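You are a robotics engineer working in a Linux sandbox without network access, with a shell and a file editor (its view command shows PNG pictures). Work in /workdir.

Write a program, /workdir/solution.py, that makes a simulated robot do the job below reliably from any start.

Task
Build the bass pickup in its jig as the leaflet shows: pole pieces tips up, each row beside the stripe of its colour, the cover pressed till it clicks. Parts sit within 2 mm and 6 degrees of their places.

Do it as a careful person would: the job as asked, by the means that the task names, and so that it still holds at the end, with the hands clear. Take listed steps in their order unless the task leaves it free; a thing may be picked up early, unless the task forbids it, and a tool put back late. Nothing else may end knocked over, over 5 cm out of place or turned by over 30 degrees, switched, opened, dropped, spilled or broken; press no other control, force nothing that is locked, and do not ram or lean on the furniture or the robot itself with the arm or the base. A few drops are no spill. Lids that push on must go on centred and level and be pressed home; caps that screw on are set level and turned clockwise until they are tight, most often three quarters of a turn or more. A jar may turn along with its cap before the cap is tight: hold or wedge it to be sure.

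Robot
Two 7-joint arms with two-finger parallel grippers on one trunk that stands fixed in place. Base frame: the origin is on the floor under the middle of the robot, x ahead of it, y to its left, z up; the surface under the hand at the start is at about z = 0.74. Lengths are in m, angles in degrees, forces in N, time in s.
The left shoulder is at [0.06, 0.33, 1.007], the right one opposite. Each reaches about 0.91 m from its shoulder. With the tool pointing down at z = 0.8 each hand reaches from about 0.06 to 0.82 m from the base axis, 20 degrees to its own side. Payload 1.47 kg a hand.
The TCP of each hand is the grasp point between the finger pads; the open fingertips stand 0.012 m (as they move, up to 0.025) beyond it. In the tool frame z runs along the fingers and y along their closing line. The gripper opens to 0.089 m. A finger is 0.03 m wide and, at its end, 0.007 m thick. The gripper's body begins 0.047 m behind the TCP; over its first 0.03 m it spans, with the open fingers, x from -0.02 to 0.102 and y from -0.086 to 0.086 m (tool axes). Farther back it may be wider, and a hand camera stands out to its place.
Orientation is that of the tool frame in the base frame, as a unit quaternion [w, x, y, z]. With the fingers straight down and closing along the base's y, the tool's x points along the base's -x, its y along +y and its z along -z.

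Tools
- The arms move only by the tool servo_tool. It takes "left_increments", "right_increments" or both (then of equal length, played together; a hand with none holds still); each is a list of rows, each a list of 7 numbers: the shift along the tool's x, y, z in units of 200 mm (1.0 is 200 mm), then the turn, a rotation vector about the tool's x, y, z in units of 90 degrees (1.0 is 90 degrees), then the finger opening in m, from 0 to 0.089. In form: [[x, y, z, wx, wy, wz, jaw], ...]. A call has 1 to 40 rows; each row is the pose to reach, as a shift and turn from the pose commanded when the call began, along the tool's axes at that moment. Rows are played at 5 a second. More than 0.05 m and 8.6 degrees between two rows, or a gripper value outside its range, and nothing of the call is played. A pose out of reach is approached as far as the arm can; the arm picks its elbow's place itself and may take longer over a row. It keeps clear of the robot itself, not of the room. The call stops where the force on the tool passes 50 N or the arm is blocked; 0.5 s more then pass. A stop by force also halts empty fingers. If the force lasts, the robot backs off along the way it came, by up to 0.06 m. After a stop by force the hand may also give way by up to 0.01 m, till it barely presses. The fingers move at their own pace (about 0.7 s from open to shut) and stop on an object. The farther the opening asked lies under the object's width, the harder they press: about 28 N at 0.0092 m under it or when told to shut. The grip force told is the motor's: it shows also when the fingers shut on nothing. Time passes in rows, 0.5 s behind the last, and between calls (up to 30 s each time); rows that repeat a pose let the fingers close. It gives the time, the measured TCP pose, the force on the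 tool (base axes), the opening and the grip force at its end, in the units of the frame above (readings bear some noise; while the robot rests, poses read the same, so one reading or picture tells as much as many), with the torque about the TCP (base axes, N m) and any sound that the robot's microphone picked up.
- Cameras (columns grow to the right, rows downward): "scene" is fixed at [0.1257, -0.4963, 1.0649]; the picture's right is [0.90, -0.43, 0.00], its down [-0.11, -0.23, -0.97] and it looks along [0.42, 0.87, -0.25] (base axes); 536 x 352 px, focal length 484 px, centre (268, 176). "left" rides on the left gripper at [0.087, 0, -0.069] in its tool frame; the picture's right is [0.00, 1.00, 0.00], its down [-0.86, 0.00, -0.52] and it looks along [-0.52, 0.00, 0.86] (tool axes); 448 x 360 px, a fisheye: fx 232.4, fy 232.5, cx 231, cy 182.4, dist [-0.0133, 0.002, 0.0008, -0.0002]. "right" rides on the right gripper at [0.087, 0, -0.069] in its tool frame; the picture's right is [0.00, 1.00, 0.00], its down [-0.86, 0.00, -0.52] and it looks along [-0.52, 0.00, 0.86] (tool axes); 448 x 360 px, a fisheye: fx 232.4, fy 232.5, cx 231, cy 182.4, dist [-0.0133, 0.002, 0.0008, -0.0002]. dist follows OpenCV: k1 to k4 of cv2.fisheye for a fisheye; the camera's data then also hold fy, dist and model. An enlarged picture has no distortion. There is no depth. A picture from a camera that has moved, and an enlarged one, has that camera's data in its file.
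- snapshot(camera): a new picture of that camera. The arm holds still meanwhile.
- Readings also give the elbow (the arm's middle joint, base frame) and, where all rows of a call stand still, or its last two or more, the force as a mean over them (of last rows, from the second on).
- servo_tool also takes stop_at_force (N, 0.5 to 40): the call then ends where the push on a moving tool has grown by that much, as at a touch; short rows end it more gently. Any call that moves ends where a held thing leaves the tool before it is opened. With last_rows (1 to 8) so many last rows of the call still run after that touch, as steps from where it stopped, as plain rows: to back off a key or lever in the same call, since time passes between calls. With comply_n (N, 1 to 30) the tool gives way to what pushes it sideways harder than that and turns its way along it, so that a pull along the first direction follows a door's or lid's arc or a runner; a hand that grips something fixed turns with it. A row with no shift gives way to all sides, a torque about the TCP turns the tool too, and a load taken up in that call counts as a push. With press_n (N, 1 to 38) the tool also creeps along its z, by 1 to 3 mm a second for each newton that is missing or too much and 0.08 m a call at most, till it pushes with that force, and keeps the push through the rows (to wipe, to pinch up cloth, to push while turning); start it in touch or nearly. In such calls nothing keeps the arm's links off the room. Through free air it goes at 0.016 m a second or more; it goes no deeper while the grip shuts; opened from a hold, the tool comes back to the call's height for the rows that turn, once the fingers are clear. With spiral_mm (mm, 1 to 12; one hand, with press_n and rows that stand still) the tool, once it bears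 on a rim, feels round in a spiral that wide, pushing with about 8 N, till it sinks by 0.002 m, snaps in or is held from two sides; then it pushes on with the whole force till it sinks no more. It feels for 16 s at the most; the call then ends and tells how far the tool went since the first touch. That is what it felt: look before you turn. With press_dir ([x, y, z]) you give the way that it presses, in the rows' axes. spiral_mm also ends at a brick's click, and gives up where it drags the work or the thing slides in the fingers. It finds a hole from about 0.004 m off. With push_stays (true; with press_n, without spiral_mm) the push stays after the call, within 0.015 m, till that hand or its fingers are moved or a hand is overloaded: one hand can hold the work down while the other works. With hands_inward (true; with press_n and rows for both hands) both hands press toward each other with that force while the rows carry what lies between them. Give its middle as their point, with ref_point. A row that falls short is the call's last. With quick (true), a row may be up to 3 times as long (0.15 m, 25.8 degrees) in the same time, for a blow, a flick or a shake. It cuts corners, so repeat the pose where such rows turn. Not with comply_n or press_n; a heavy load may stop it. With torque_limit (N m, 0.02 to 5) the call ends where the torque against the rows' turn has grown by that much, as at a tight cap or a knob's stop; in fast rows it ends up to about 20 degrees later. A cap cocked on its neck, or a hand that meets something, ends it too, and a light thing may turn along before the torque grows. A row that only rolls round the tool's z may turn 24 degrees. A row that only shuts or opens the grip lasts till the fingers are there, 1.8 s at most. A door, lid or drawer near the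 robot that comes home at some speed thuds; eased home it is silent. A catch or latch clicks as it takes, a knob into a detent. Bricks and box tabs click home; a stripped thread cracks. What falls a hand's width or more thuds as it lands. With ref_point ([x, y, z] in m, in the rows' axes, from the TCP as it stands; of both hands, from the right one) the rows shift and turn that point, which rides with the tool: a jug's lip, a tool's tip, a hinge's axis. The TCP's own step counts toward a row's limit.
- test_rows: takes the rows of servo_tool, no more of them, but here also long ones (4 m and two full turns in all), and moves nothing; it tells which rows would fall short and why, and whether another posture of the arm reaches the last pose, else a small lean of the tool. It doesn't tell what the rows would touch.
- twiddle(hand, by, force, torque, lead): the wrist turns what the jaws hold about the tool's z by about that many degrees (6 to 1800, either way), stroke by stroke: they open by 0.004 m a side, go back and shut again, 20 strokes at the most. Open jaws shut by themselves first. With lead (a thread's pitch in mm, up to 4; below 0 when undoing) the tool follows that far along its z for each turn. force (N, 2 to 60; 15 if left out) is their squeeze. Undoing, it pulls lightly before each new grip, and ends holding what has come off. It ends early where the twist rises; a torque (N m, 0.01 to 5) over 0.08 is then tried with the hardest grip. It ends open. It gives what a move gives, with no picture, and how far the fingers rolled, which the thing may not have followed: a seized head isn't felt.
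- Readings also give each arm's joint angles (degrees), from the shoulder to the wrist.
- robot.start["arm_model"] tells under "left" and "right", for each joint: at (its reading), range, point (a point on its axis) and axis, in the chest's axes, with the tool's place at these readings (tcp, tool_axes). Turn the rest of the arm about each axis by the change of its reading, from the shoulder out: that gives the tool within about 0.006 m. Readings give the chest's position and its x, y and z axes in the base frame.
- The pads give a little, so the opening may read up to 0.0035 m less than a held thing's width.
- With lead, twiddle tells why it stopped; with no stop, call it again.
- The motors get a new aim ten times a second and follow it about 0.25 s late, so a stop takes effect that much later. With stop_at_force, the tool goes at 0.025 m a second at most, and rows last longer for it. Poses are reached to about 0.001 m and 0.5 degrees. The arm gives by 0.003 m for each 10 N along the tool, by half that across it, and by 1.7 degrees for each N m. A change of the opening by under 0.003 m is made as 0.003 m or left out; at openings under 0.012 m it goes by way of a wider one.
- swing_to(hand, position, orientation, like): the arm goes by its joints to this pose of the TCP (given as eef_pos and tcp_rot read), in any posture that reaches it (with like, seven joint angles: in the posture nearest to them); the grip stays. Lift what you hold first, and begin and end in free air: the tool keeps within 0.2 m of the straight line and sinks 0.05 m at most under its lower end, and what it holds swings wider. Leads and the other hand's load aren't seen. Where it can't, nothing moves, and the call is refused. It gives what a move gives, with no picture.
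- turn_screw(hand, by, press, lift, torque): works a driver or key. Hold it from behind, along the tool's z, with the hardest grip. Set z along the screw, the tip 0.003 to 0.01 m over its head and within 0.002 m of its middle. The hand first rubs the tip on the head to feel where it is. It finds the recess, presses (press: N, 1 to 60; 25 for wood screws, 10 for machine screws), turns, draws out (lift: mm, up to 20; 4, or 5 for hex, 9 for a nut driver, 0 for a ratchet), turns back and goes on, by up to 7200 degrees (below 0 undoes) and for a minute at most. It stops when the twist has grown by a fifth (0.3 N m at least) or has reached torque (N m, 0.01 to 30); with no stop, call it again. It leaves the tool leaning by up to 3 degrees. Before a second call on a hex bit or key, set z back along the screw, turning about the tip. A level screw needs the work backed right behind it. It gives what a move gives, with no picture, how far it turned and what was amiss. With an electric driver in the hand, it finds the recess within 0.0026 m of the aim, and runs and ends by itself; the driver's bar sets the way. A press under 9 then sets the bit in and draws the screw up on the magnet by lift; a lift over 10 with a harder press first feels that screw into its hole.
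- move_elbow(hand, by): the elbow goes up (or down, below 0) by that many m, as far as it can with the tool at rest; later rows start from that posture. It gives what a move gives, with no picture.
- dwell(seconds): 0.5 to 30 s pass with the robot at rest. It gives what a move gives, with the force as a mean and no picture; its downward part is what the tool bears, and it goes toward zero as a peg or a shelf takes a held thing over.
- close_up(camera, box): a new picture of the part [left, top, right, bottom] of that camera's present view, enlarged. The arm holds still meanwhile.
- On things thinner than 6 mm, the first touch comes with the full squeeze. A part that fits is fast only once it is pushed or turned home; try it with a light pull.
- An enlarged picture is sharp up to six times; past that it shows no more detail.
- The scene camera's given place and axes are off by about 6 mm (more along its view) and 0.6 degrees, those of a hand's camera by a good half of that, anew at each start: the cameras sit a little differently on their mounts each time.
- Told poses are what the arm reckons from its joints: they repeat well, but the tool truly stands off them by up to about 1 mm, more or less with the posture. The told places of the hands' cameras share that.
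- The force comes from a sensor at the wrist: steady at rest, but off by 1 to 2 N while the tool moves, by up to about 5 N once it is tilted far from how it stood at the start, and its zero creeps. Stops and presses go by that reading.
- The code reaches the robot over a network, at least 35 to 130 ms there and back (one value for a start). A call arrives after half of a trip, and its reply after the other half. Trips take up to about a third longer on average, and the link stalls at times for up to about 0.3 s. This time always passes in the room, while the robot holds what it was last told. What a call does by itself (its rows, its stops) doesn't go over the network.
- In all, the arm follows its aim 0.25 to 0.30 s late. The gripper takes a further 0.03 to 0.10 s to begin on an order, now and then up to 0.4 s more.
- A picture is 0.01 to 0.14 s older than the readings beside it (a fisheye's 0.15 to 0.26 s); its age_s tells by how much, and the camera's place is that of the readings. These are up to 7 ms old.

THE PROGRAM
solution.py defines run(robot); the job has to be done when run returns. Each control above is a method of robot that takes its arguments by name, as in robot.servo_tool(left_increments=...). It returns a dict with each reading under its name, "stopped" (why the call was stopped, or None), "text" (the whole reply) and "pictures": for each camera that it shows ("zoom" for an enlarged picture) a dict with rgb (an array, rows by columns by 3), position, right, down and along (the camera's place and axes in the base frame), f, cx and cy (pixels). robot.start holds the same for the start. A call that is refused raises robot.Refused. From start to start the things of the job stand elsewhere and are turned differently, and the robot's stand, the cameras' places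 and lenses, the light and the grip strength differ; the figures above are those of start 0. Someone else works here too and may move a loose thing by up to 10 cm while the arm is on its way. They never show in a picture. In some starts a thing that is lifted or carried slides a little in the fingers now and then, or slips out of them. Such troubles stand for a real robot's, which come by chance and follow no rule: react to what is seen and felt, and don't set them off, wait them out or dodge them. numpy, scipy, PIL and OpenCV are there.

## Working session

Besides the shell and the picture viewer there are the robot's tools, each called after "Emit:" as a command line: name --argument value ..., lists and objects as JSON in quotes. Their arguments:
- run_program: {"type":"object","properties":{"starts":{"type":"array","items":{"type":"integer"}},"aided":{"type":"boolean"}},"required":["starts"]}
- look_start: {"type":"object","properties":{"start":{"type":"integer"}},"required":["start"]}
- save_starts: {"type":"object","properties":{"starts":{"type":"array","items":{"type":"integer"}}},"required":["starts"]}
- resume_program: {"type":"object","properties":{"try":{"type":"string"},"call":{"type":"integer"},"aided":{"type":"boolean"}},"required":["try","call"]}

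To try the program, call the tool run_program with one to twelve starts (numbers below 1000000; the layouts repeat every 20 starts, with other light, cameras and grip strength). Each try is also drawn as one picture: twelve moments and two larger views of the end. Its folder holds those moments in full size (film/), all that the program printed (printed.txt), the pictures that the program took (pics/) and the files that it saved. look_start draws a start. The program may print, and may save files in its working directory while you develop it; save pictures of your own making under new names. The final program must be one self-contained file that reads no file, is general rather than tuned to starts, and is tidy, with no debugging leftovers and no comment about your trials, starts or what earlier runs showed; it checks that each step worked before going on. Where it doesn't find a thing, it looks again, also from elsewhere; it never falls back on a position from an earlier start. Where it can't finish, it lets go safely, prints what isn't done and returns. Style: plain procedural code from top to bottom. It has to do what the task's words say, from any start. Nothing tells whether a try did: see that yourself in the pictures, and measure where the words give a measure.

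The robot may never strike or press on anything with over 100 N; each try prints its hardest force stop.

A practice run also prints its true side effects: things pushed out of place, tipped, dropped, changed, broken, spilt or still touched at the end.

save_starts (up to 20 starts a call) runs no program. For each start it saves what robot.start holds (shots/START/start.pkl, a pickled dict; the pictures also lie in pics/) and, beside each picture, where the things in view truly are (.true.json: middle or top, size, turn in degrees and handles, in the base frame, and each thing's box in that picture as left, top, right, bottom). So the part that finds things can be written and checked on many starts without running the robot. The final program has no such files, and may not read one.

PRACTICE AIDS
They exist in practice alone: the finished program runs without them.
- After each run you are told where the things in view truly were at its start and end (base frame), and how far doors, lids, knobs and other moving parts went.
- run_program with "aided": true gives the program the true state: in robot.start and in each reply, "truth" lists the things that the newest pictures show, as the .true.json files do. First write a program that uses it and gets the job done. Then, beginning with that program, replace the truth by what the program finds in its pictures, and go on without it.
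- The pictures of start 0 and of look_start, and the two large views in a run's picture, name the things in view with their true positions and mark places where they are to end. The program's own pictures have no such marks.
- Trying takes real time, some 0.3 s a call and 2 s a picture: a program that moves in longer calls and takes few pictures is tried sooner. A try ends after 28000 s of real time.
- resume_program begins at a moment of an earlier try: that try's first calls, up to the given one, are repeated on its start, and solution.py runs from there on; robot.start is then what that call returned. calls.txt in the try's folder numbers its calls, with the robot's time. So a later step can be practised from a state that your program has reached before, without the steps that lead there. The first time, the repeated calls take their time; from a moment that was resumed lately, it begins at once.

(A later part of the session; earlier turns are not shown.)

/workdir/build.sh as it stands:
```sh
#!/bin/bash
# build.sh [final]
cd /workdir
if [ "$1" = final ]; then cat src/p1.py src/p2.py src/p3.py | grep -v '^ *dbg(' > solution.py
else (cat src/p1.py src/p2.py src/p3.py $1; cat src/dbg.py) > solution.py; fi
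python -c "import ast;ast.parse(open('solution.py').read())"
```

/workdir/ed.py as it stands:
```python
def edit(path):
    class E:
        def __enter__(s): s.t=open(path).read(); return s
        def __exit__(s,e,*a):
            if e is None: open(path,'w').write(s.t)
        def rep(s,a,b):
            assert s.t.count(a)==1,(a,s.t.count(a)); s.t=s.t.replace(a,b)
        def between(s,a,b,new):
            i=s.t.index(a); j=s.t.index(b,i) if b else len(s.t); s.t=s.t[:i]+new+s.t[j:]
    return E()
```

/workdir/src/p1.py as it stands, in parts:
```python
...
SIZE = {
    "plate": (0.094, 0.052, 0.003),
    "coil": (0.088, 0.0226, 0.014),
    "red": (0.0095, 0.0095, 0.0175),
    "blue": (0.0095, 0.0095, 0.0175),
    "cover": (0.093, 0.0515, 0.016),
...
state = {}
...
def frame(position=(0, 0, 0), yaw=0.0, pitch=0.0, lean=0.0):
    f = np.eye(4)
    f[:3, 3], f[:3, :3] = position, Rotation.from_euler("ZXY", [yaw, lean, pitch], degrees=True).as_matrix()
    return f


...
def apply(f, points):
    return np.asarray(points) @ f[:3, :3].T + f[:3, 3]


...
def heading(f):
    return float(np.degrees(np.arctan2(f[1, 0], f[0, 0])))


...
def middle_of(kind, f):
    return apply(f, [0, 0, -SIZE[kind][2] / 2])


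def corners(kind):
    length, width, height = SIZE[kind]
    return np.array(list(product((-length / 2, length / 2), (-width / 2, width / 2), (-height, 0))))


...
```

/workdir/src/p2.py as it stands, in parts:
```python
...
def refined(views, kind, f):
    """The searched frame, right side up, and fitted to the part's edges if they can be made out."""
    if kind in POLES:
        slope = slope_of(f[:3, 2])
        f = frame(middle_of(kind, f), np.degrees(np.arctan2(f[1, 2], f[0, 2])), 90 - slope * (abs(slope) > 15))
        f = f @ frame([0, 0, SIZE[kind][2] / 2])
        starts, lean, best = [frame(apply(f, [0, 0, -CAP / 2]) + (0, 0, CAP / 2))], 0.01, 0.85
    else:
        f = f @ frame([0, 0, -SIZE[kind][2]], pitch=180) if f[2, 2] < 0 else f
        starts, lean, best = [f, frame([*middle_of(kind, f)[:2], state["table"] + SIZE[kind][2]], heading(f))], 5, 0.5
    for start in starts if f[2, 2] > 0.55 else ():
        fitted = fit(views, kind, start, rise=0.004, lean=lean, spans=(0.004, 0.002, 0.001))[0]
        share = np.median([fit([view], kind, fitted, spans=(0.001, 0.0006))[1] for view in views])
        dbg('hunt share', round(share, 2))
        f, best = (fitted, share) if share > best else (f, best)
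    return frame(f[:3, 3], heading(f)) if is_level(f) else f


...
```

```bash
cd /workdir && sed -n 305,500p src/p1.py
```

```text
    stances, last = [], state["stance"]
    for stop in stops:
        d = np.asarray(stop, float) - last
        count = int(np.ceil(max(np.linalg.norm(d[:3]) / pace, np.linalg.norm(d[3:]) / 7.5, 1e-6)))
        stances += [last + d * k / count for k in range(1, count + 1)]
        last = stances[-1]
    while stances:
        batch, stances = stances[:18], stances[18:]
        if play(batch + batch[-1:] * (0 if stances else settle), **options):
            return False
    return bool(np.linalg.norm(tool()[:3, 3] - last[:3]) < 0.003)


def set_jaw(opening):
    opening = float(np.clip(opening, 0, 0.089))
    if abs(opening - state["jaw"]) > 0.001:
        state["jaw"] = opening
        play([state["stance"]] * 2)


def feel_down(z, force=4.0):
    """Sink to height z. Returns whether something was touched on the way."""
    return not move(at_height(state["stance"], z), pace=0.004, settle=1, stop_at_force=force)


def extent(f, opening, direction):
    """How far the hand at the frame, with what it holds, reaches in the direction."""
    reach = (gripper_boxes(opening) * (direction @ f[:3, :3])).max(axis=1).sum(axis=1).max() + direction @ f[:3, 3]
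    if state["held"]:
        kind, grip = state["held"]
        reach = max(reach, (apply(f @ grip, corners(kind)) @ direction).max())
    return reach


def clearance(f, opening, points):
    """The least gap between the hand at the frame and the wall or the points; below 0 where they overlap."""
    local, gap = apply(np.linalg.inv(f), points), min(state["wall"] - extent(f, opening, LEFT), 0.05)
    for low, high in gripper_boxes(opening):
        outside = np.maximum(low - local, local - high)
        outside = outside[outside.max(axis=1, initial=-1) < gap]
        gap = (np.linalg.norm(np.maximum(outside, 0), axis=1) + np.minimum(outside.max(axis=1), 0)).min(initial=gap)
    return float(gap)


def path_is_free(first, last):
    """Whether the joints can go straight between two postures, clear of the room and high over the table."""
    gaps = []
    for angles in np.linspace(first, last, 30):
        f, _, gap = arm_at(angles)
        gaps.append([gap, clearance(f, state["jaw"], state["tall"]),
                     -extent(f, state["jaw"], -UP) - state["table"] - 0.038])
    return bool((np.min(gaps, axis=0) > np.min([gaps[0], gaps[-1], [0.015] * 3], axis=0) - 0.004).all())


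def swing(stance, angles, is_retreat=False):
    """Go to the stance by the joints, and back if something is in the way.

    Returns whether the hand arrived; None if the robot knows no such way.
    """
    goal, before = tool_frame(stance), (state["stance"], np.array(reading("joint angles")))
    x, y, z, w = Rotation.from_matrix(goal[:3, :3]).as_quat().tolist()
    try:
        reply = state["robot"].swing_to(hand=state["hand"], position=[float(v) for v in stance[:3]],
                                        orientation=[w, x, y, z], like=angles.tolist())
    except state["robot"].Refused:
        return None
    state.update(reply=reply, swaying=True, command=goal, stance=np.array(stance, float), samples=np.full(3, 3.0))
    dbg(*off_plan(angles)) if off_plan(angles) else None
    state["wall"] -= 0.008 * ("blocked" in str(reply["stopped"]))
    if not reply["stopped"] and np.linalg.norm(tool()[:3, 3] - stance[:3]) < 0.005:
        check_grip()
        return True
    state.update(command=tool(), stance=stance_of(tool(), stance[3]), samples=np.ones(3))
    check_grip()
    dbg('NOT ARRIVED', stance, tool()[:3, 3], reading('wrist_force'))
    if not is_retreat:
        swing(*before, is_retreat=True)
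    return False


def hub(stance):
    """A stance in the free air before the shoulder, with the wrist rolled as at the given one."""
    place = state["shoulder"] + (0.37, -0.15 * SIDE[state["hand"]], 0)
    place[2] = max(stance[2], state["table"] + 0.12)
    return stance_at(place, yaw_of_roll(place, np.clip(wrist_roll(stance), 45, 340)))


def plan(route):
    """A posture for each stance of the route, with a free path to it; None if there is none."""
    postures = [np.array(reading("joint angles"))]
    for stance in route:
        angles = posture(stance)
        if angles is None:
            return None
        turned_over = np.array([wrap(angles[0] + 180), -angles[1], wrap(angles[2] + 180), *angles[3:]])
        choices = [angles] + [turned_over] * int(postures[-1][1] < 0 and abs(turned_over[[0, 2]]).max() < 160)
        choices.sort(key=lambda choice: abs(choice - postures[-1]).max())
        postures.append(next((choice for choice in choices if path_is_free(postures[-1], choice)), None))
        if postures[-1] is None:
            return None
    return postures[1:]


def shift(stance):
    """A short way through free air; by the joints if it can be, as that keeps the elbow off the wall."""
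    postures = np.linalg.norm(stance[:3] - state["stance"][:3]) > 0.02 and plan([stance])
    arrived = swing(stance, postures[0]) if postures else None
    return move(stance) if arrived is None else arrived


def travel(stance):
    """Rise clear of the table's things and swing to the stance, if need be by a way round."""
    height = -extent(tool(), state["jaw"], -UP) - state["table"]
    if height < 0.055:
        shift(raised(state["stance"], 0.065 - height))
    start = state["stance"]
    halfway = raised((start + stance) / 2, 0.01)
    for stops in ([], [halfway], [hub(stance)], [hub(start)], [hub(start), hub(stance)]):
        postures = plan(stops + [stance])
        dbg('route', len(stops) + 1, stance, 'J', np.round(postures[-1])) if postures and (VERBOSE or stops) else None
        if postures:
            arrived = next((result for result in map(swing, stops + [stance], postures) if not result), True)
            if arrived is not None:
                return arrived
    dbg('NO ROUTE', stance)
    return False


def rest():
    """Take the hand out of the other's way."""
    place = np.array([*state["shoulder"][:2], state["table"]]) + REST[state["hand"]]
    if not travel(stance_at(place, yaw_of_roll(place, np.clip(wrist_roll(state["stance"]), 45, 340)))):
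        raise Failed(f"the {state['hand']} arm could not be moved out of the way")


def press(top, force=3.0, opening=0.0, give=0.004):
    """Bring the fingertips down on a level top. Returns how far above it they stopped."""
    level = top[2, 3] + fingertip(opening)
    above = stance_at([*top[:2, 3], level + give + 0.006], 90 + wrap(heading(top) - 90, 180))
    if state["stance"][2] < above[2] - 0.002:
        move(at_height(state["stance"], above[2]), settle=0)
    set_jaw(opening)
    if not shift(above):
        raise Failed("the hand could not get over the jig")
    feel_down(level - give - force * 0.0005, force)
    height = tool()[2, 3] - level
    if not move(above, settle=0):
        move(above, settle=0)
    return float(height)


# ---------------------------------------------------------------- pictures

def told_camera(picture):
    f = frame(picture["position"])
    axes = np.stack([picture["right"], picture["down"], picture["along"]], axis=1)
    f[:3, :3] = Rotation.from_matrix(axes).as_matrix()
    return f


def as_view(picture):
    """A picture with its corrected camera frame and with the table's colour made standard."""
    rgb = picture["rgb"].astype(np.float32)
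    r, g, b = rgb[::3, ::3].reshape(-1, 3).T
    bluish = (g > 1.06 * r) & (g < 1.45 * r) & (b > 1.05 * g) & (b < 1.4 * g) & (g > 25)
    if bluish.mean() > 0.1:
        state["gain"] = TABLE_BLUE / np.median(np.stack([r, g, b], 1)[bluish], axis=0)
    told = told_camera(picture)
    return dict(picture, rgb=rgb * np.float32(state.get("gain", 1)), told=told, camera=told @ state["correction"],
                tool=tool(), opening=reading("opening"), held=state["held"])


def project(view, points):
    """Columns and rows of base-frame points; whole numbers are the pixels' middles."""
    x, y, z = ((points - view["camera"][:3, 3]) @ view["camera"][:3, :3]).T
    if view.get("model") == "fisheye":
        r = np.maximum(np.hypot(x, y), 1e-9)
        angle = np.arctan2(r, z)
        scale = angle * (1 + sum(k * angle ** (2 * i + 2) for i, k in enumerate(view["dist"]))) / r
    else:
        scale = 1 / np.maximum(z, 1e-3)
    return np.stack([view["cx"] + view["f"] * x * scale,
                     view["cy"] + view.get("fy", view["f"]) * y * scale], axis=-1) - 0.5


def look(f, half_length, half_width):
    """An enlarged picture of the hand's camera that takes in a rectangle around the frame."""
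    if state["swaying"]:
        state.update(reply=state["robot"].dwell(seconds=0.8), swaying=False)
    rows, columns = state["lens"]["rgb"].shape[:2]
    camera = tool() @ state["mount"] @ state["correction"]
    pixels = project(dict(state["lens"], camera=camera), apply(f, grid(half_length, half_width, half_width)))
    low = np.clip(np.floor(pixels.min(0)), 0, [columns - 30, rows - 30])
    high = np.clip(np.ceil(pixels.max(0)) + 1, low + 30, [columns, rows])
    reply = state["robot"].close_up(camera="left", box=[int(v) for v in (*low, *high)])
    return as_view(reply["pictures"]["zoom"])
```

```bash
cd /workdir && cat src/p3.py
```

```text
# ------------------------------------------------------------- taking a part

def landing(kind, grip, width):
    """How to set a part down: the hand's stance over the origin, and whether the part then stands upright.

    A flat part that is held on its edge is leaned past its balance, so that it settles with its top up.
    """
    x, _, z = (tool_frame(stance_at()) @ grip)[:3, 2 if kind in POLES else 0]
    upright = np.degrees(np.arctan2(-x, z) if kind in POLES else np.arctan(z / x))
    lean = 45 * np.sign(grip[1, 2]) if width < SIZE[kind][1] - 0.005 and kind not in POLES else 0
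    for pitch in (np.clip(upright, -30, 70), 45 * (z < -0.8)):
        hand = tool_frame(stance_at(pitch=pitch, lean=lean))
        body, tips = apply(hand @ grip, corners(kind)), apply(hand, grid(0.016, 0, 0.02) + (0, 0, fingertip(width)))
        stands = kind not in POLES or (hand @ grip)[2, 2] > 0.88 and body[:, 2].min() < tips[:, 2].min() + 0.002
        if stands:
            break
    return stance_at([*-body[:, :2].mean(0), -min(body[:, 2].min(), tips[:, 2].min())], 0, pitch, lean), stands


def grasp_stances(kind, f):
    """Stances that bring the fingers to both sides of a part at the frame.

    Each comes with the width between the fingers, the part's own width that way, how far it is off the part's
    middle, and its faults as a cost.
    """
    size, axes, level, pole = np.array(SIZE[kind]), f[:3, :3].T, is_level(f), kind in POLES
    slopes, middle = abs(axes[:, 2]), middle_of(kind, f)
    depths = GRIP[kind] if level or kind == "plate" else (0.0085, 0.006)
    for across in np.flatnonzero(slopes[1:] < (0.3 if pole else 0.72)) + 1:
        along, up = sorted({0, 1, 2} - {across}, key=lambda k: slopes[k])
        ahead = np.cross(axes[across], UP)
        width = size @ abs(axes @ np.cross(UP, ahead)) / np.linalg.norm(ahead)
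        offsets = (0.008, size[along] / 2 + 0.008) if pole else (0.01, 0.022, 0.032)
        for turn, offset, pitch, depth in product(range(0, 360, 15 if pole and level else 180),
                                                  (0, *offsets, *np.negative(offsets)), (0, 12, -12, 24, -24), depths):
            tip = middle + offset * apply(frame(yaw=turn % 180), axes[along])
            yaw = wrist_yaw(tip, np.degrees(np.arctan2(ahead[1], ahead[0])) + turn)
            cost = (0.00004 * abs(pitch) + (0.06 if pole else 0.02) * abs(offset)
                    + (2 if pole and level else 0.4) * (depths[0] - depth))
            if not pole and up == 2 and slopes[across] > 0.15:  # the hand may also lean as the part does
                lean = slope_of(axes[across]) * np.cos(np.radians(turn))
                yield (stance_at(tip + (size[up] / 2 - 0.7 * depth) * axes[up], yaw, pitch, lean),
                       size[across], size[across], offset, cost + 0.002)
            top = (middle[2] + np.clip(offset, -size[along] / 4, size[along] / 4) * axes[along, 2] if pole
                   else tip[2]) + (size[up] * slopes[up] - size[across] * slopes[across]) / 2
            tip[2] = max(top - depth, state["table"] + 0.001 + 0.016 * abs(np.sin(np.radians(pitch))))
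            if not (pole and offset and pitch) and tip[2] < top - 0.6 * depths[-1]:
                yield stance_at(tip, yaw, pitch), width, size[across], offset, cost + 0.005 * slopes[across]


def grasps(kind, f):
    """The ways to take a part at the frame. From a grip that is not square it has to be set down again."""
    level = is_level(f)
    for (stance, width, least, offset, cost), gap in product(grasp_stances(kind, f), (0.004, 0.002)):
        sink = 0.003 * (not level or f[2, 3] - stance[2] < 0.003)
        stance = stance - stance_at(tool_frame(stance)[:3, 2] * fingertip(width))
        failures = sum(np.linalg.norm(other[:2] - stance[:2]) < 0.006 and abs(wrap(other[3] - stance[3], 180)) < 20
                       for other in state["tried"])
        square = level and stance[4] == 0 and abs(offset) < 0.011
        handy = square or kind in POLES and not level and landing(kind, between(tool_frame(stance), f), width)[1]
        cost += (0.003 * (not handy) + 0.3 * (0.004 - gap) + 0.000002 * abs(wrist_roll(stance) - 100)
                 + 0.004 * failures)
        if square or failures < 2:
            yield dict(stance=stance, least=least, width=width, opening=width + 2 * gap, square=square, cost=cost,
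                       sink=sink)


def best_grasp(thing):
    """The way to take a part that leaves the most room for the least trouble, or None."""
    points, best = obstacles(thing["frame"][:3, 3], thing), None
    for way in sorted(grasps(thing["kind"], thing["frame"]), key=lambda way: way["cost"]):
        if best and best["merit"] > 0.005 - way["cost"]:
            break
        hand = tool_frame(way["stance"])
        lowest = -extent(hand, way["width"], -UP)
        if lowest < state["table"] or not in_reach(raised(way["stance"], 0.04)):
            continue
        near = points[points[:, 2] > lowest - 0.0003]
        gap = min(clearance(hand, way["opening"], near), clearance(hand, way["width"], near) + 0.002)
        way.update(gap=gap, merit=min(gap, 0.005) - way["cost"])
        if gap > -0.001 and not (best and best["merit"] > way["merit"]) and posture(way["stance"]) is not None:
            best = way
    return best


def forget(thing):
    state["things"] = [other for other in state["things"] if other is not thing]


def let_go(rise=0.025):
    stance, state["held"] = state["stance"], None
    set_jaw(max(reading("opening") + 0.007, 0.0155))
    move(stance + stance_at(rise * frame(yaw=stance[3], lean=stance[5])[:3, 2]), settle=0)


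def lose_track(thing):
    forget(thing)
    state["leads"].append(thing["frame"][:3, 3])


def sight(thing, yaw):
    """Look at a part from above. Returns it as it stands now, or None if it doesn't, and the view."""
    kind, place = thing["kind"], thing["frame"][:3, 3]
    view, half = None, 0.06 if kind in POLES else 0.085
    if travel(viewpoint(place, yaw)):
        view = look(frame(place), half, half)
        chart(view, place, half)
        near = [other for other in take_stock(view, place, half)
                if other["kind"] == kind and np.linalg.norm(other["frame"][:2, 3] - place[:2]) < 0.03]
        forget(thing)
        if near:
            thing = min(near, key=lambda other: np.linalg.norm(other["frame"][:2, 3] - place[:2]))
            dbg('first look', kind, place, 'moved', round(np.linalg.norm(thing['frame'][:2, 3] - place[:2]), 4), thing['frame'][:3, 3], 'share', round(thing['share'], 2))
            if thing["share"] > 0.55:
                return thing, view
    dbg('not sighted', kind, place)
    lose_track(thing)
    return None, view


def look_closely(thing, first):
    """The part's frame from a second view just over it; None if it doesn't stand there as thought."""
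    kind, f = thing["kind"], thing["frame"]
    second = look(f, *(np.array(SIZE[kind][:2]) / 2 + 0.014))
    f = fit([first, second], kind, f, rise=0.004, spans=(0.003, 0.0015, 0.0008))[0]
    stand = f[2, 3] - state["table"] - SIZE[kind][2]
    usual = min((0, SOCKET if kind in POLES else CORK[2]), key=lambda level: abs(level - stand))
    line = f[:3, 3] - second["camera"][:3, 3]
    f[:3, 3] += 0.7 * (usual - stand) * line / line[2]
    f, share = fit([second], kind, f, spans=(0.001, 0.0005))
    dbg('second look', (f[:3, 3] - thing['frame'][:3, 3]) * 1000, 'height', round((stand - usual) * 1000, 1), 'share', round(share, 2))
    return f if share > 0.5 and abs(usual - stand) < 0.0025 else None


def take(thing, way, view=None):
    """Grip the part and lift it; after a first view, look again on the way down. Returns whether it is held."""
    kind, f, stance, over = thing["kind"], thing["frame"], way["stance"], state["stance"]
    dbg('way', ' '.join(f'{k} {np.round(v * 1.0, 4)}' for k, v in way.items()))
    set_jaw(way["opening"])
    if view is None or abs(stance[3] - over[3]) > 45:
        over = viewpoint(middle_of(kind, f), stance[3])
        if not travel(over):
            return False
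    hover = max(apply(f, corners(kind))[:, 2].max() + 0.012, state["table"] + 0.03,
                *(top[2, 3] + 0.008 for top, _, _ in solids() if np.linalg.norm(top[:2, 3] - stance[:2]) < 0.09))
    rise = hover + fingertip(way["opening"]) - stance[2]
    if not shift(raised(stance, rise)):
        return False
    if view is not None:
        f = look_closely(thing, view)
    if f is not None:
        stance = stance_of(f @ between(thing["frame"], tool_frame(stance)), stance[3])
        state["tried"].append(stance)
        move(raised(stance, rise - 0.006), settle=0)
        feel_down(stance[2] - way["sink"], 3)
        if tool()[2, 3] < stance[2] + 0.0012 + way["sink"] / 2:
            grip = between(tool_frame(state["stance"]), frame(f[:3, 3], stance[3]) if is_level(f) else f)
            grip[1, 3] += state["pad_middle"] - middle_of(kind, grip)[1]
            state["held"] = kind, grip
            forget(thing)
            set_jaw(way["least"] - 0.01)
            dbg('gripped', reading('opening'), reading('finger_force'), 'dz', (tool()[2, 3] - stance[2]) * 1000)
            if reading("opening") > way["width"] + 0.003:
                let_go(0)
        dbg('BUMP', (tool()[2, 3] - stance[2]) * 1000) if not state['held'] else None
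        move(raised(stance, rise + 0.003), settle=0)
    shift(over)
    if state["held"]:
        state["tried"].pop()
    return state["held"] is not None


def free_spots(kind, rolls):
    """Places and yaws on the bare table with room for the part, the handiest first."""
    bare = tidied(state["map"]["table"], cv2.MORPH_CLOSE, 3) & ~tidied(state["map"]["wood"], cv2.MORPH_OPEN, 3)
    for f, (length, width, _), _ in solids():
        bare[map_cells(apply(f, grid(length / 2, width / 2, CELL)))] = False
    room = cv2.distanceTransform(bare.astype(np.uint8), cv2.DIST_L2, 5) * CELL
    spots = sorted((spot for spot in map_points(room > 0.02, state["table"], 8)
                    if np.hypot(*(spot - state["shoulder"])[:2]) > 0.34),
                   key=lambda spot: np.hypot(*spot[:2] - handy_place()))
    outline = grid(*np.array(SIZE[kind][:2]) / 2, 0.01)
    for least, spot, roll in product((0.028, 0.012), spots, rolls):
        yaw = yaw_of_roll(spot, roll)
        if room[map_cells(apply(frame(spot, yaw), outline))].min() > least:
            yield spot, yaw


def set_aside():
    """Set the held part down on a free spot: upright if it can be, else turned so that it lies another way."""
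    (kind, grip), width = state["held"], reading("opening")
    down, stands = landing(kind, grip, width)
    high = state["table"] + 0.06 + extent(tool_frame(stance_at()), width, -UP)
    rolls = [roll for roll in ((270, 300, 245, 95) if down[4] > 30 else (110, 240, 60, 150))
             if stands or abs(roll - wrist_roll(state["stance"])) > 45]
    doubt = 0.005  # how much sooner than reckoned the part may touch the table
    for spot, yaw in free_spots(kind, rolls):
        stance = stance_at(apply(frame(spot, yaw), down[:3]), yaw, *down[4:])
        upright = stance_at([*stance[:2], high], yaw)
        if not (in_reach(stance) and in_reach(upright)) or clearance(tool_frame(upright), 0.06, state["tall"]) < 0.03 \
                or clearance(tool_frame(stance), width + 0.008, obstacles(spot, radius=0.25)) < 0.006 \
                or posture(stance) is None or not travel(upright):
            continue
        if move(at_height(stance, high)) and shift(raised(stance, doubt + 0.01)):
            feel_down(stance[2] - 0.006, 3)
        dbg('set aside', kind, spot, stance[3:].round(), stands, 'dz', (tool()[2, 3] - stance[2]) * 1000, reading('joint angles'))
        if tool()[2, 3] < stance[2] + doubt:
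            let_go()
            if stands:
                state["things"].append(dict(kind=kind, frame=frame(spot + (0, 0, SIZE[kind][2]), yaw)))
            else:
                state["leads"].append(spot)
        move(at_height(state["stance"], high), upright)
        if not state["held"]:
            return
        doubt = min(doubt + 0.005, 0.025)
    raise Failed(f"no free spot was found for the {kind} part")


def drag(thing):
    """Slide a part that can't be gripped where it is toward more room, with the fingertips pressed on it."""
    kind, f = thing["kind"], thing["frame"]
    middle, body = middle_of(kind, f), apply(f, skin(kind)[0] - (0, 0, SIZE[kind][2] / 2))
    points = obstacles(middle, thing, 0.25)
    plan_of_points = KDTree(points[:, :2])

    def room(step):
        gaps = [plan_of_points.query((body + share * step)[:, :2])[0].min() for share in np.linspace(0.2, 1, 5)]
        return (min(gaps[-1], 0.025) + 4 * min(*gaps, 0.004) + in_bounds(body + step).mean()
                - 0.05 * np.linalg.norm((middle + step)[:2] - handy_place()))

    step = max((length * frame(yaw=yaw)[:3, 0] for length in (0.03, 0.08) for yaw in range(0, 360, 10)), key=room)
    tip = np.array([*middle[:2], body[np.linalg.norm((body - middle)[:, :2], axis=1) < 0.016, 2].max()])
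    for pitch, aside, turn in product((0, 24, -24), (0, 0.011, -0.011), (0, 180, 90, 270)):
        stance = stance_at(tip, wrist_yaw(tip, heading(f) + turn), pitch)
        stance[:3] += aside * frame(yaw=stance[3])[:3, 0]
        stance[:3] -= tool_frame(stance)[:3, 2] * fingertip(0)
        if all(in_reach(end) and clearance(tool_frame(raised(end, 0.002)), 0, points) > 0 and posture(end) is not None
               for end in (stance, stance + stance_at(step))):
            set_jaw(0)
            if travel(raised(stance, 0.07)) and shift(raised(stance, 0.02)) and feel_down(stance[2] - 0.012, 3):
                dbg('drag', kind, stance, step, tool()[:3, 3], reading('wrist_force'))
                play([state["stance"] + stance_at(step * share) for share in np.linspace(0, 1, 38)], press_n=8)
                dbg('dragged', tool()[:3, 3], reading('wrist_force'))
            move(raised(state["stance"], 0.03))
            return lose_track(thing)
    forget(thing)


def hand_over(thing):
    """The right hand brings a part to where the left one can take it. Returns whether there was a way to try."""
    use("right")
    way = best_grasp(thing)
    use("left")
    if way is None:
        return False
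    rest()
    use("right")
    try:
        if take(thing, way):
            set_aside()
        else:
            lose_track(thing)
    finally:
        if not state["held"]:
            rest()
            use("left")
    return True


def fetch(kind):
    """End with a part of that kind held squarely in the left hand."""
    surveys = [90, 130, 50]
    for _ in range(30):
        choices = [thing for thing in state["things"] if thing["kind"] == kind]
        if state["leads"]:
            thing, view = hunt(kind, state["leads"].pop()), None
        elif choices:
            way, thing = max(((best_grasp(thing), thing) for thing in choices),
                             key=lambda choice: choice[0]["merit"] if choice[0] else -1)
            set_jaw(way["opening"] if way else 0.03)
            thing, view = sight(thing, way["stance"][3] if way else 90)
        elif surveys:
            survey(surveys.pop(0))
            if not any(thing["kind"] == kind for thing in state["things"]) and len(surveys) == 2:
                state["leads"] = [state["jig"][:3, 3] + (x, y, 0)
                                  for y in (-0.38, 0.22, -0.18, 0.02) for x in (-0.16, 0.04)]
            continue
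        else:
            break
        if thing is None:
            continue
        state["leads"].clear()
        way = best_grasp(thing)
        if way is None:
            dbg('NO GRASP', kind, thing['frame'][:3, 3])
            if not hand_over(thing):
                drag(thing)
        elif not take(thing, way, view):
            lose_track(thing)
        elif way["square"]:
            return
        else:
            set_aside()
    raise Failed(f"no {kind} part could be found and taken")


# ------------------------------------------------------------ putting it in

def measure_held(felt):
    """See how the part sits between the fingers. Returns the view, or None if the part can't be made out."""
    kind, grip = state["held"]
    guess, height, pole = tool() @ grip, SIZE[kind][2], kind in POLES
    view = look(guess @ frame([0, 0, -height]), *(np.array(SIZE[kind][:2]) / 2 + 0.014))
    spans = (0.0008, 0.0005, 0.0003) if pole else (0.002, 0.0012, 0.0006, 0.0004)
    f, share = guess, 0.0
    for reach, turn in ((0, 0), (0.002, 0), (0.003, 4), (0.008, 16)):
        start = coarse_fit(view, kind, guess, reach, turn, (0, 2 if turn else 1, 4), True) if reach else guess
        result = fit([view], kind, start, rise=0.003 if turn else 0.0001 if felt else 0.0004,
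                     lean=3 if turn or pole else 0.01, is_held=True, spans=spans)
        if result[1] > share + 0.05:
            f, share = result
        if share > 0.8:
            state["pad_middle"] = (state["pad_middle"] + between(tool(), f)[1, 3]) / 2
            break
    dbg('held', kind, reach, 'change', between(tool() @ grip, f)[:3, 3] * 1000, Rotation.from_matrix(between(tool() @ grip, f)[:3, :3]).as_rotvec(degrees=True), 'share', round(share, 2))
    if share < 0.5:
        return None
    pitch = -slope_of(f[:3, 0])
    foot = frame(apply(f, [0, 0, -height]), heading(f), pitch * (abs(pitch) > 2))
    state["held"] = kind, between(tool(), foot @ frame([0, 0, height]))
    return view


def put_in(kind, seat):
    """Lower the held part into its seat and let go. Returns the seat as it was last seen, or None."""
    lip, seat = LIP[kind], seat @ frame(yaw=180 * (abs(wrap(heading(seat) - 90)) > 90))

    def aim(height):
        return raised(stance_of(seat @ np.linalg.inv(state["held"][1]), 90), height)

    if not travel(aim(lip + 0.04)):
        return None
    for attempt, aside in enumerate(((0, 0), (0, 0), (0, 6), (0, -6), (6, 0), (-6, 0), (0, 12), (0, -12))):
        shift(aim(lip + 0.012))
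        view = measure_held(attempt > 0)
        if view is None:
            return None
        if kind in POLES:
            to_mouth = frame([0, 0, lip - SIZE[kind][2]])
            mouth = coarse_fit(view, "hole", seat @ to_mouth, 0.003, 0)
            mouth, share = fit([view], "hole", mouth, spans=(0.001, 0.0005))
            dbg('hole', between(seat @ to_mouth, mouth)[:2, 3] * 1000, round(share, 2))
            seat = mouth @ np.linalg.inv(to_mouth) if share > 0.7 else seat
        move(aim(lip + 0.002) + stance_at([*aside, 0]) * 0.0001, settle=1)
        feel_down(aim(-0.002)[2])
        left = tool()[2, 3] - aim(0)[2]
        dbg('down', kind, attempt, 'touched', True, 'left', round(left * 1000, 2), 'xy', (tool()[:2, 3] - aim(0)[:2]) * 1000, 'F', reading('wrist_force'))
        if left < ENGAGED[kind]:
            let_go()
            return seat
        if abs(left - lip) < 0.003 and kind in POLES:
            state["held"] = kind, state["held"][1] @ frame([0, 0, lip - left])
    return None


def inspect(kind, seat):
    """Look at the jig from above. Returns the frame of the part if it is seen at its seat, else None."""
    above = stance_facing(state["jig"][:3, 3], 90 + wrap(heading(seat) - 90, 180), 0.085, 0.04)
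    shift(above)
    view = look(state["jig"] @ frame([0, 0, 0.02]), 0.06, 0.05)
    f, share = fit([view], kind, seat, spans=(0.002, 0.0012, 0.0006, 0.0004))
    off = between(seat, f)
    u, v = project(view, apply(f, grid(0.35 * SIZE[kind][0], 0.35 * SIZE[kind][1], 0.001))).astype(int).T
    coloured = colours(view["rgb"][v.clip(0, len(view["rgb"]) - 1), u.clip(0, view["rgb"].shape[1] - 1)])[kind].mean()
    dbg('inspect', kind, off[:3, 3] * 1000, round(heading(off), 2), 'coloured', round(coloured, 2), 'share', round(share, 2))
    there = coloured > 0.4 and (share > 0.4 or kind in POLES) and np.hypot(*off[:2, 3]) < 0.003
    return frame(f[:3, 3], heading(f)) if there else None


def press_home(kind, seat):
    """Press the part down, the cover till it clicks. Returns its frame if it is felt and seen to sit, else None."""
    state["clicked"] = False
    opening = 0.037 if kind == "cover" else 0
    proud = press(seat, 8 if kind == "coil" else 3, opening)
    if kind == "cover":
        for force in (22, 36, 40) if proud < 0.003 else ():
            if not state["clicked"]:
                press(seat, force, opening)
        proud = press(seat, 3, opening) if state["clicked"] else 1
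    dbg(kind, 'felt', round(proud * 1000, 2))
    return inspect(kind, seat @ frame([0, 0, proud])) if -0.0015 < proud < SEATED[kind] else None


def after_drop(kind, seat):
    """Lift the empty hand and look whether the part fell into its seat. Returns the seat if so, else None."""
    for _ in range(3):
        if move(raised(state["stance"], 0.012), settle=0):
            break
    set_jaw(0.03)
    return seat if on_jig(state["leads"][-1]) and inspect(kind, seat) is not None else None


def install(kind, seat):
    """Fetch a part, put it in, and feel and see that it sits. Returns its frame."""
    for _ in range(8):
        try:
            fetch(kind)
            place = put_in(kind, seat)
            if place is None:
                set_aside()
        except Dropped:
            place = after_drop(kind, seat)
        if place is not None:
            place = press_home(kind, place)
            if place is not None:
                state["built"].append(dict(kind=kind, frame=place))
                state["leads"].clear()
                return place
            state["leads"] = [seat[:3, 3]]
    raise Failed(f"the {kind} part would not go in")


def build():
    plate = install("plate", state["jig"] @ frame([0, 0, BED + SIZE["plate"][2]]))
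    plate = plate @ frame(yaw=180 * (abs(heading(between(state["jig"], plate))) > 90))
    coils = {colour: install("coil", plate @ frame([0, ROW[colour], SIZE["coil"][2]])) for colour in POLES}
    for colour, u in product(POLES, HOLES):
        install(colour, coils[colour] @ frame([-u, 0, SIZE[colour][2] - SIZE["coil"][2]]))
    install("cover", plate @ frame([0, 0, SIZE["cover"][2]]))
    dbg('DONE')


def run(robot):
    set_up(robot)
    try:
        use("right")
        rest()
        use("left")
        calibrate(find_jig())
        survey()
        dbg('things', '; '.join(f"{t['kind']} {t['frame'][:3, 3]} {t['share']:.2f}" for t in state['things']))
        build()
    except Exception as reason:  # whatever went wrong, the hand is cleared below
        dbg(__import__('traceback').format_exc())
        print(f"Not done: {', '.join(STEPS[len(state['built']):])}; {reason}.")
    for step in (set_aside, rest) if state["held"] else (rest,):
        try:
            step()
        except (Failed, Dropped, robot.Refused) as reason:
            print(f"Not done: clearing up; {reason}.")
```

```bash
cd /workdir && cat src/dbg.py src/d.py src/d2.py src/t11.py; cat dg.py; cat t_ref.py
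```

```text
# ======== development hooks
import pickle, time, sys, zlib
_snaps = {}
def restore(robot, folder, call):
    snaps = pickle.load(open(f'/workdir/runs/{folder}/snaps.pkl', 'rb'))
    state.update(pickle.loads(zlib.decompress(snaps[call])), robot=robot, lens=snaps['lens'])
    pad = lambda s: np.array([*s, 0][:6], float)
    state.update(stance=pad(state['stance']), tried=[pad(s) for s in state['tried']])
    if 'cork' not in state:
        first = next(t for k in sorted(k for k in snaps if k != 'lens') for t in pickle.loads(zlib.decompress(snaps[k]))['things'] if t['kind'] == 'plate')
        state['cork'] = [(first['frame'] @ frame([0, 0, -0.003]), CORK, 'wood')]
    _snaps.update({k: v for k, v in snaps.items() if k != 'lens' and k < call})
    _count[0] = call
_views = []
_log = []
VERBOSE = globals().get('VERBOSE', False)
def print(*a):
    _log.append(f"[{state['reply']['time']:.0f}s v{len(_views)} c{_count[0]}] " + ' '.join(str(x) for x in a))
def off_plan(angles):
    d = np.array(reading('joint angles')) - angles
    return ('   off plan', np.round(angles), np.round(d)) if abs(d).max() > 5 else None
_as_view = as_view
def as_view(picture):
    v = _as_view(picture)
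    f = sys._getframe(1); names = []
    while f and len(names) < 6:
        names.append(f.f_code.co_name); f = f.f_back
    _views.append(dict({k: x for k, x in v.items() if k != 'rgb'}, gain=state.get('gain', 1), caller=names, table=state['table'], jig=state.get('jig'), time=state['reply']['time'],
                       built=list(state['built']), things=[dict(t) for t in state['things']], leaflet=state['leaflet'], call=_count[0], truth=_truth[0]))
    v['n'] = len(_views) - 1
    return v
_count = [0]
_truth = [None]
DROPS = globals().get('DROPS', 0)
_dropped = {}
_first = {}
def described(kind, f):
    c = middle_of(kind, f); a = f[:3, 2] if kind in POLES else f[:3, 0]
    s = f"{(c * 1000).round(1)} tilt {np.degrees(np.arccos(np.clip(f[2, 2], -1, 1))):.0f} yaw {np.degrees(np.arctan2(a[1], a[0])):.0f}"
    name = dict(plate='brass', coil='pickup coil', red='red-', blue='blue-', cover='eight')[kind]
    T = [t for t in _truth[0] or [] if t['name'].startswith(name)]
    if T:
        t = min(T, key=lambda t: np.linalg.norm(np.array(t['centre']) - c))
        s += f" TRUE err {((c - t['centre']) * 1000).round(1)} tilt {t['tilt']} yaw {t['yaw']}"
    return s
def _drop(robot, name, k):
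    f = sys._getframe(2); names = []
    while f:
        names.append(f.f_code.co_name); f = f.f_back
    n = len(state['built'])
    if not DROPS or not state['held'] or name not in ('swing_to', 'servo_tool') or 'set_jaw' in names or 'feel_down' in names or 'set_aside' in names or _dropped.get(n, 0) >= DROPS:
        return None
    rng = np.random.default_rng([SEED, _count[0], int(robot.start['left_eef_pos'][0] * 1e4)])
    if rng.random() > (0.06 if 'take' in names else 0.5 if 'travel' in names else 0.75):
        return None
    _dropped[n] = _dropped.get(n, 0) + 1
    now = tool(); h = state['hand']
    d = now[:3, :3].T @ (np.array(k['position']) - now[:3, 3]) if name == 'swing_to' else np.array(k[h + '_increments'][-1][:3]) * 0.2
    u = rng.uniform(0, 1) ** (0.5 if 'travel' in names else 1); L = max(np.linalg.norm(d), 1e-4); pace = min(0.022, L / 5)
    m = max(int(u * L / pace), 1)
    rows = [[*(d * min(u + (i - m) * pace / L, 1) / 0.2).tolist(), 0, 0, 0, state['jaw'] if i < m else min(reading('opening') + 0.008, 0.089)] for i in range(1, m + 3)]
    r = robot.servo_tool(**{h + '_increments': rows[-40:]})
    r = robot.servo_tool(**{h + '_increments': [[0, 0, -0.06, 0, 0, 0, rows[-1][-1]]] * 2 + [[0, 0, -0.06, 0, 0, 0, state['jaw']]] * 6})
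    _count[0] += 1
    print('DROP', state['held'][0], names[:3], round(u, 2), apply(np.linalg.inv(state['jig']), now[:3, 3] + now[:3, :3] @ d * u) * 1000)
    return dict(r, stopped='dropped on purpose')
class _Robot:
    def __init__(self, robot):
        self.robot, self.start, self.Refused = robot, robot.start, robot.Refused
    def __getattr__(self, name):
        def call(**k):
            _snaps[_count[0]] = zlib.compress(pickle.dumps({a: b for a, b in state.items() if a not in ('robot', 'lens')} | dict(reply={a: b for a, b in state['reply'].items() if a != 'pictures'})), 1)
            try:
                r = _drop(self.robot, name, k) or getattr(self.robot, name)(**k)
            except self.Refused as e:
                print('   REFUSED', name, {a: np.round(b, 3) for a, b in k.items() if a in ('position', 'like')}, e)
                raise
            _count[0] += 1
            if DROPS and _count[0] - _first.setdefault(len(state['built']), _count[0]) > 260 * DROPS ** 0.7:
                raise SystemExit('too many calls')
            if name == 'close_up':
                _truth[0] = r.get('truth')
            else:
                sound = [l for l in r['text'].split('\n') if 'sound' in l.lower() or 'heard' in l.lower()]
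                if sound or VERBOSE or (r['stopped'] and ('stop_at_force' not in k or 'blocked' in r['stopped'] or 'left the' in r['stopped'])):
                    print('   ', name, r[state['hand'] + '_eef_pos'], 'stopped:', r['stopped'], 'J', r[state['hand'] + '_joint angles'], 'F', r[state['hand'] + '_wrist_force'], sound)
            return r
        return call
_run = run
def run(robot):
    t0 = time.time()
    np.set_printoptions(precision=4, suppress=True, linewidth=200)
    try:
        _run(_Robot(robot))
    finally:
        pickle.dump(dict(_snaps, lens=state['lens']), open('snaps.pkl', 'wb'))
        pickle.dump(_views, open('views.pkl', 'wb'))
        pickle.dump({k: v for k, v in state.items() if k not in ('robot', 'reply', 'lens')}, open('state.pkl', 'wb'))
        print('real', round(time.time() - t0), 'views', len(_views))
        open('log.txt', 'w').write('\n'.join(_log) + '\n')
dbg = print
VERBOSE = True
DROPS = 1
SEED = 1
VERBOSE = True
DROPS = 2
SEED = 3
def build():
    plate = install("plate", state["jig"] @ frame([0, 0, BED + SIZE["plate"][2]]))
    plate = plate @ frame(yaw=180 * (abs(heading(between(state["jig"], plate))) > 90))
    coils = {colour: install("coil", plate @ frame([0, ROW[colour], SIZE["coil"][2]]))
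             for colour in POLES}
    install("cover", plate @ frame([0, 0, SIZE["cover"][2]]))
    dbg('DONE')
VERBOSE = True
def toss(kind, rng):
    fetch(kind)
    off = np.array([rng.uniform(-0.04, 0.04), rng.choice([-1, 1]) * rng.uniform(0.02, 0.055), 0.085])
    p = apply(state['jig'], off)
    travel(stance_at(p, 90 + rng.uniform(-20, 20)))
    print('DROP', kind, off * 1000)
    let_go(0.01)
    state['leads'] = [p]
def build():
    rng = np.random.default_rng(int(state['jig'][0, 3] * 1e6))
    toss('plate', rng)
    plate = install("plate", state["jig"] @ frame([0, 0, BED + SIZE["plate"][2]]))
    plate = plate @ frame(yaw=180 * (abs(heading(between(state["jig"], plate))) > 90))
    coils = {}
    for colour in POLES:
        toss('coil', rng) if colour == 'blue' else None
        coils[colour] = install("coil", plate @ frame([0, ROW[colour], SIZE["coil"][2]]))
    install('red', coils['red'] @ frame([HOLES[0], 0, 0.0035]))
    install('blue', coils['blue'] @ frame([HOLES[3], 0, 0.0035]))
    for _ in range(3):
        toss('cover', rng)
    install("cover", plate @ frame([0, 0, SIZE["cover"][2]]))
    dbg('DONE')
import sys,glob,re
for d in sorted(glob.glob(f'runs/{sys.argv[1]}*'),key=lambda d:int(d.split('start')[1])):
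    print('==',d[5:]); last=''
    for l in open(d+'/log.txt'):
        l=re.sub(r'\s+',' ',l.replace('np.','').replace('array','').replace('float64','')).strip(); keep=False
        num=lambda p:float(re.search(p+r' (-?[\d.]+)',l).group(1))
        if re.search('DROP |NOT ARR|drag|hunt|BUMP|NO GRASP|not sighted|LOST|set aside|NO ROUTE|after drop|Not done|DONE|REFUSED|blocked|rescue|stir|real |cover felt',l): keep=True
        elif ' down ' in l: keep=int(l.split(' down ')[1].split()[1])>0 or 'False' in l
        elif 'first look' in l: keep=num('moved')>0.005
        elif 'second look' in l: keep=num('share')<0.6 or abs(num('height'))>1.5
        elif ' held ' in l and 'change' in l: keep=float(l.split(' held ')[1].split()[1])>0.002 or num('share')<0.75
        elif ' inspect ' in l: keep=num('share')<0.5 or max(abs(float(x)) for x in re.search(r'\[([^\]s]*)\]',l[l.index('inspect'):]).group(1).split())>1.5
        elif ' felt ' in l and 'calib' not in l: keep=abs(num('felt'))>0.7
        elif 'stopped: ' in l: keep=not re.search('stopped: None|changed by as much|left the tool|on purpose',l) or ("['heard" in l and 'snap' not in l)
        if ' hunt ' in l and ' fit ' not in l and ' share ' not in l and num('merit')>0.4: keep=False
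        if 'LOST' in l and last and 'DROP' in last or 'hunt share' in l: keep=False
        l=re.sub(r'(\.\d)\d{3,}',r'\1',l) if 'DROP' in l else re.sub(r'(\.\d\d\d)\d+',r'\1',l); l=re.sub(r"\['[^]]*, '(\w+)'\]",r'\1',l); last=l if keep else last
        if keep: print(' ',l[:int(sys.argv[2]) if len(sys.argv)>2 else 150])
exec(open('t_hunt.py').read().split("if __name__")[0])
import zlib,re,glob,os
def cases(pats):
    for d in sorted(sum((glob.glob(f'runs/{p}*') for p in pats),[])):
        run=d[5:]; H=list(re.finditer(r' v(\d+) c(\d+)\] hunt (\w+) (\d) \[(.*?)\].*\n(.*)',open(d+'/log.txt').read()))
        for a,b in zip(H,H[1:]):
            if 'hunt share' in b[6] and b[3] not in POLES: yield run,int(b[1]),int(b[2]),b[3],int(b[4]),np.array(a[5].split(),float)/1000
if not os.path.exists('tmp/ref.pkl'):
    out=[]; last=None; seen=set()
    for run,n,call,kind,c,place in cases(['039','043','044']):
        if run!=last: V=opened(run); snaps=pickle.load(open(f'runs/{run}/snaps.pkl','rb')); last=run
        state.update(pickle.loads(zlib.decompress(snaps[call-1]))); vs,_,_=replay(V,n,kind,c); T=vs[-1]['truth']
        T=[t for t in T or [] if t['name'].startswith(NAME[kind]) and np.linalg.norm(np.array(t['centre'])-place)<0.03]
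        key=T and (run,tuple(T[0]['centre']))
        if T and key not in seen and 3<T[0]['tilt']<60:
            seen.add(key); f,m=search(vs,kind,place,SIZE[kind][0]/2+0.02); out.append((run,n,call,kind,c,f,T[0]))
        for v in vs: del v['rgb']
    pickle.dump(out,open('tmp/ref.pkl','wb'))
note=[]; dbg=lambda *a: note.append(a[-1])
for run,n,call,kind,c,f,t in pickle.load(open('tmp/ref.pkl','rb')):
    V=opened(run); vs,_,_=replay(V,n,kind,c); note.clear(); t0=time.time(); g=refined(vs,kind,f)
    d=lambda f:f"{np.linalg.norm((middle_of(kind,f)-t['centre'])*1000+(0,0,3*(kind=='plate'))):.1f}mm {90-abs(slope_of(f[:3,2])):.0f}"
    print(run[:3],run[9:],n,kind,'true',t['tilt'],'|',d(f),'|',d(g),np.round(note,2),round(time.time()-t0,1))
```

```bash
cd /workdir && cp -r src src_bak7 && ./build.sh && time python t_ref.py
```

```text
039 1 26 plate true 4 | 2.3mm 3 | 0.3mm 4 [0.91 0.12] 0.3
039 1 50 coil true 29 | 3.9mm 8 | 3.9mm 8 [0.38 0.32] 0.3
039 13 72 cover true 26 | 1.0mm 27 | 1.4mm 25 [0.99 0.22] 0.4
039 17 25 plate true 14 | 2.7mm 8 | 1.1mm 14 [0.98 0.98] 0.3
039 17 96 cover true 26 | 1.1mm 28 | 1.2mm 25 [0.96 0.15] 0.4
039 4 60 coil true 15 | 1.1mm 11 | 1.2mm 17 [0.82 0.41] 0.4
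043 104 186 cover true 14 | 7.9mm 22 | 7.9mm 22 [0.21 0.4 ] 0.4
043 105 51 coil true 12 | 32.2mm 55 | 32.2mm 55 [0.14 0.11] 0.3
043 105 176 cover true 27 | 30.9mm 71 | 30.9mm 71 [] 0.0
043 105 200 cover true 27 | 32.4mm 72 | 32.4mm 72 [] 0.0
043 107 26 plate true 13 | 5.7mm 12 | 1.3mm 13 [0.94 0.94] 0.3
043 108 26 plate true 20 | 6.5mm 25 | 1.3mm 20 [0.91 0.91] 0.3
043 109 26 plate true 18 | 4.7mm 14 | 1.4mm 18 [0.83 0.39] 0.3
044 102 25 plate true 24 | 5.6mm 19 | 0.9mm 24 [0.94 0.43] 0.3
044 102 63 cover true 16 | 1.5mm 3 | 1.0mm 16 [0.94 0.78] 0.4
044 111 25 plate true 19 | 6.5mm 9 | 1.7mm 19 [0.93 0.93] 0.2
044 111 33 plate true 15 | 5.8mm 9 | 1.5mm 16 [0.89 0.9 ] 0.2
044 111 41 plate true 15 | 6.0mm 7 | 1.1mm 15 [0.98 0.98] 0.2
044 111 49 plate true 14 | 7.2mm 3 | 2.8mm 11 [0.55 0.55] 0.2
044 111 57 plate true 17 | 6.6mm 26 | 1.2mm 17 [0.92 0.93] 0.2
044 111 65 plate true 21 | 7.0mm 9 | 3.5mm 13 [0.48 0.56] 0.2
044 111 73 plate true 15 | 9.4mm 25 | 0.9mm 15 [0.91 0.91] 0.3
044 111 81 plate true 17 | 9.1mm 27 | 0.9mm 17 [0.91 0.9 ] 0.3
044 111 89 plate true 16 | 9.4mm 25 | 1.7mm 16 [0.97 0.97] 0.2
044 111 141 cover true 27 | 1.7mm 29 | 1.3mm 27 [0.95 0.28] 0.4
044 111 151 cover true 27 | 4.5mm 29 | 1.3mm 27 [0.95 0.25] 0.4
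real	0m9.319s
user	0m9.169s
sys	0m0.150s
```

```bash
cd /workdir && python - <<'E'
from ed import edit
with edit('src/p2.py') as e:
    e.rep('''        starts, lean, best = [f, frame([*middle_of(kind, f)[:2], state["table"] + SIZE[kind][2]], heading(f))], 5, 0.5
''','''        starts, lean, best = [f], 5, 0.5
        for pitch, roll in ((0, 0), (0, 14), (0, -14), (0, 28), (0, -28), (12, 0), (-12, 0), (24, 0), (-24, 0)):
            start = frame(middle_of(kind, f), heading(f), pitch, roll) @ frame([0, 0, SIZE[kind][2] / 2])
            start[2, 3] += state["table"] - apply(start, corners(kind))[:, 2].min()
            starts.append(start)
''')
E
./build.sh && time python t_ref.py
```

```text
039 1 26 plate true 4 | 2.3mm 3 | 0.3mm 4 [0.91 0.12 0.34 0.43 0.91 0.44 0.91 0.45 0.9  0.3 ] 1.3
039 1 50 coil true 29 | 3.9mm 8 | 3.9mm 8 [0.38 0.32 0.34 0.34 0.35 0.39 0.31 0.34 0.32 0.33] 1.6
039 13 72 cover true 26 | 1.0mm 27 | 1.4mm 25 [0.99 0.22 0.23 0.25 0.22 0.26 0.24 0.21 0.99 0.19] 2.2
039 17 25 plate true 14 | 2.7mm 8 | 1.1mm 14 [0.98 0.98 0.98 0.98 0.26 0.98 0.98 0.98 0.98 0.98] 1.4
039 17 96 cover true 26 | 1.1mm 28 | 1.2mm 25 [0.96 0.15 0.17 0.18 0.17 0.14 0.17 0.16 0.16 0.18] 2.2
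039 4 60 coil true 15 | 1.1mm 11 | 1.2mm 17 [0.82 0.41 0.31 0.82 0.22 0.82 0.82 0.24 0.21 0.18] 1.6
043 104 186 cover true 14 | 7.9mm 22 | 0.8mm 14 [0.21 0.4  0.95 0.95 0.24 0.23 0.3  0.29 0.17 0.21] 2.0
043 105 51 coil true 12 | 32.2mm 55 | 32.2mm 55 [0.14 0.11 0.1  0.11 0.09 0.11 0.13 0.11 0.13 0.11] 1.5
043 105 176 cover true 27 | 30.9mm 71 | 30.9mm 71 [] 0.0
043 105 200 cover true 27 | 32.4mm 72 | 32.4mm 72 [] 0.0
043 107 26 plate true 13 | 5.7mm 12 | 1.3mm 13 [0.94 0.94 0.94 0.94 0.9  0.94 0.94 0.94 0.9  0.93] 1.4
043 108 26 plate true 20 | 6.5mm 25 | 1.3mm 20 [0.91 0.91 0.91 0.91 0.91 0.27 0.91 0.91 0.91 0.91] 1.3
043 109 26 plate true 18 | 4.7mm 14 | 1.4mm 18 [0.83 0.39 0.83 0.83 0.58 0.28 0.81 0.83 0.25 0.83] 1.3
044 102 25 plate true 24 | 5.6mm 19 | 0.9mm 24 [0.94 0.43 0.94 0.43 0.94 0.24 0.94 0.45 0.42 0.18] 1.3
044 102 63 cover true 16 | 1.5mm 3 | 1.0mm 16 [0.94 0.78 0.94 0.33 0.94 0.27 0.31 0.37 0.23 0.26] 2.2
044 111 25 plate true 19 | 6.5mm 9 | 1.7mm 19 [0.93 0.93 0.38 0.94 0.34 0.22 0.93 0.75 0.21 0.23] 1.3
044 111 33 plate true 15 | 5.8mm 9 | 1.5mm 16 [0.89 0.9  0.91 0.88 0.35 0.9  0.84 0.9  0.33 0.28] 1.2
044 111 41 plate true 15 | 6.0mm 7 | 1.1mm 15 [0.98 0.98 0.98 0.41 0.32 0.35 0.98 0.88 0.12 0.19] 1.2
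044 111 49 plate true 14 | 7.2mm 3 | 1.1mm 15 [0.55 0.55 0.32 0.6  0.32 0.42 0.6  0.9  0.3  0.29] 1.2
044 111 57 plate true 17 | 6.6mm 26 | 1.2mm 17 [0.92 0.93 0.92 0.93 0.92 0.35 0.93 0.92 0.29 0.91] 1.3
044 111 65 plate true 21 | 7.0mm 9 | 1.5mm 20 [0.48 0.56 0.78 0.34 0.15 0.33 0.76 0.44 0.15 0.07] 1.2
044 111 73 plate true 15 | 9.4mm 25 | 0.9mm 15 [0.91 0.91 0.91 0.91 0.38 0.91 0.91 0.91 0.91 0.24] 1.2
044 111 81 plate true 17 | 9.1mm 27 | 0.9mm 17 [0.91 0.9  0.9  0.9  0.9  0.36 0.9  0.9  0.25 0.4 ] 1.2
044 111 89 plate true 16 | 9.4mm 25 | 1.7mm 16 [0.97 0.97 0.97 0.97 0.97 0.38 0.97 0.97 0.25 0.9 ] 1.2
044 111 141 cover true 27 | 1.7mm 29 | 1.3mm 27 [0.95 0.28 0.32 0.95 0.29 0.95 0.28 0.29 0.23 0.22] 1.9
044 111 151 cover true 27 | 4.5mm 29 | 1.3mm 27 [0.95 0.25 0.25 0.95 0.22 0.95 0.27 0.25 0.21 0.23] 2.0
real	0m38.025s
user	0m37.961s
sys	0m0.091s
```

```bash
cd /workdir && sed -i 's/SEED = 1/SEED = 7/' src/d.py && ./build.sh src/d.py
```

```text
(no output)
```

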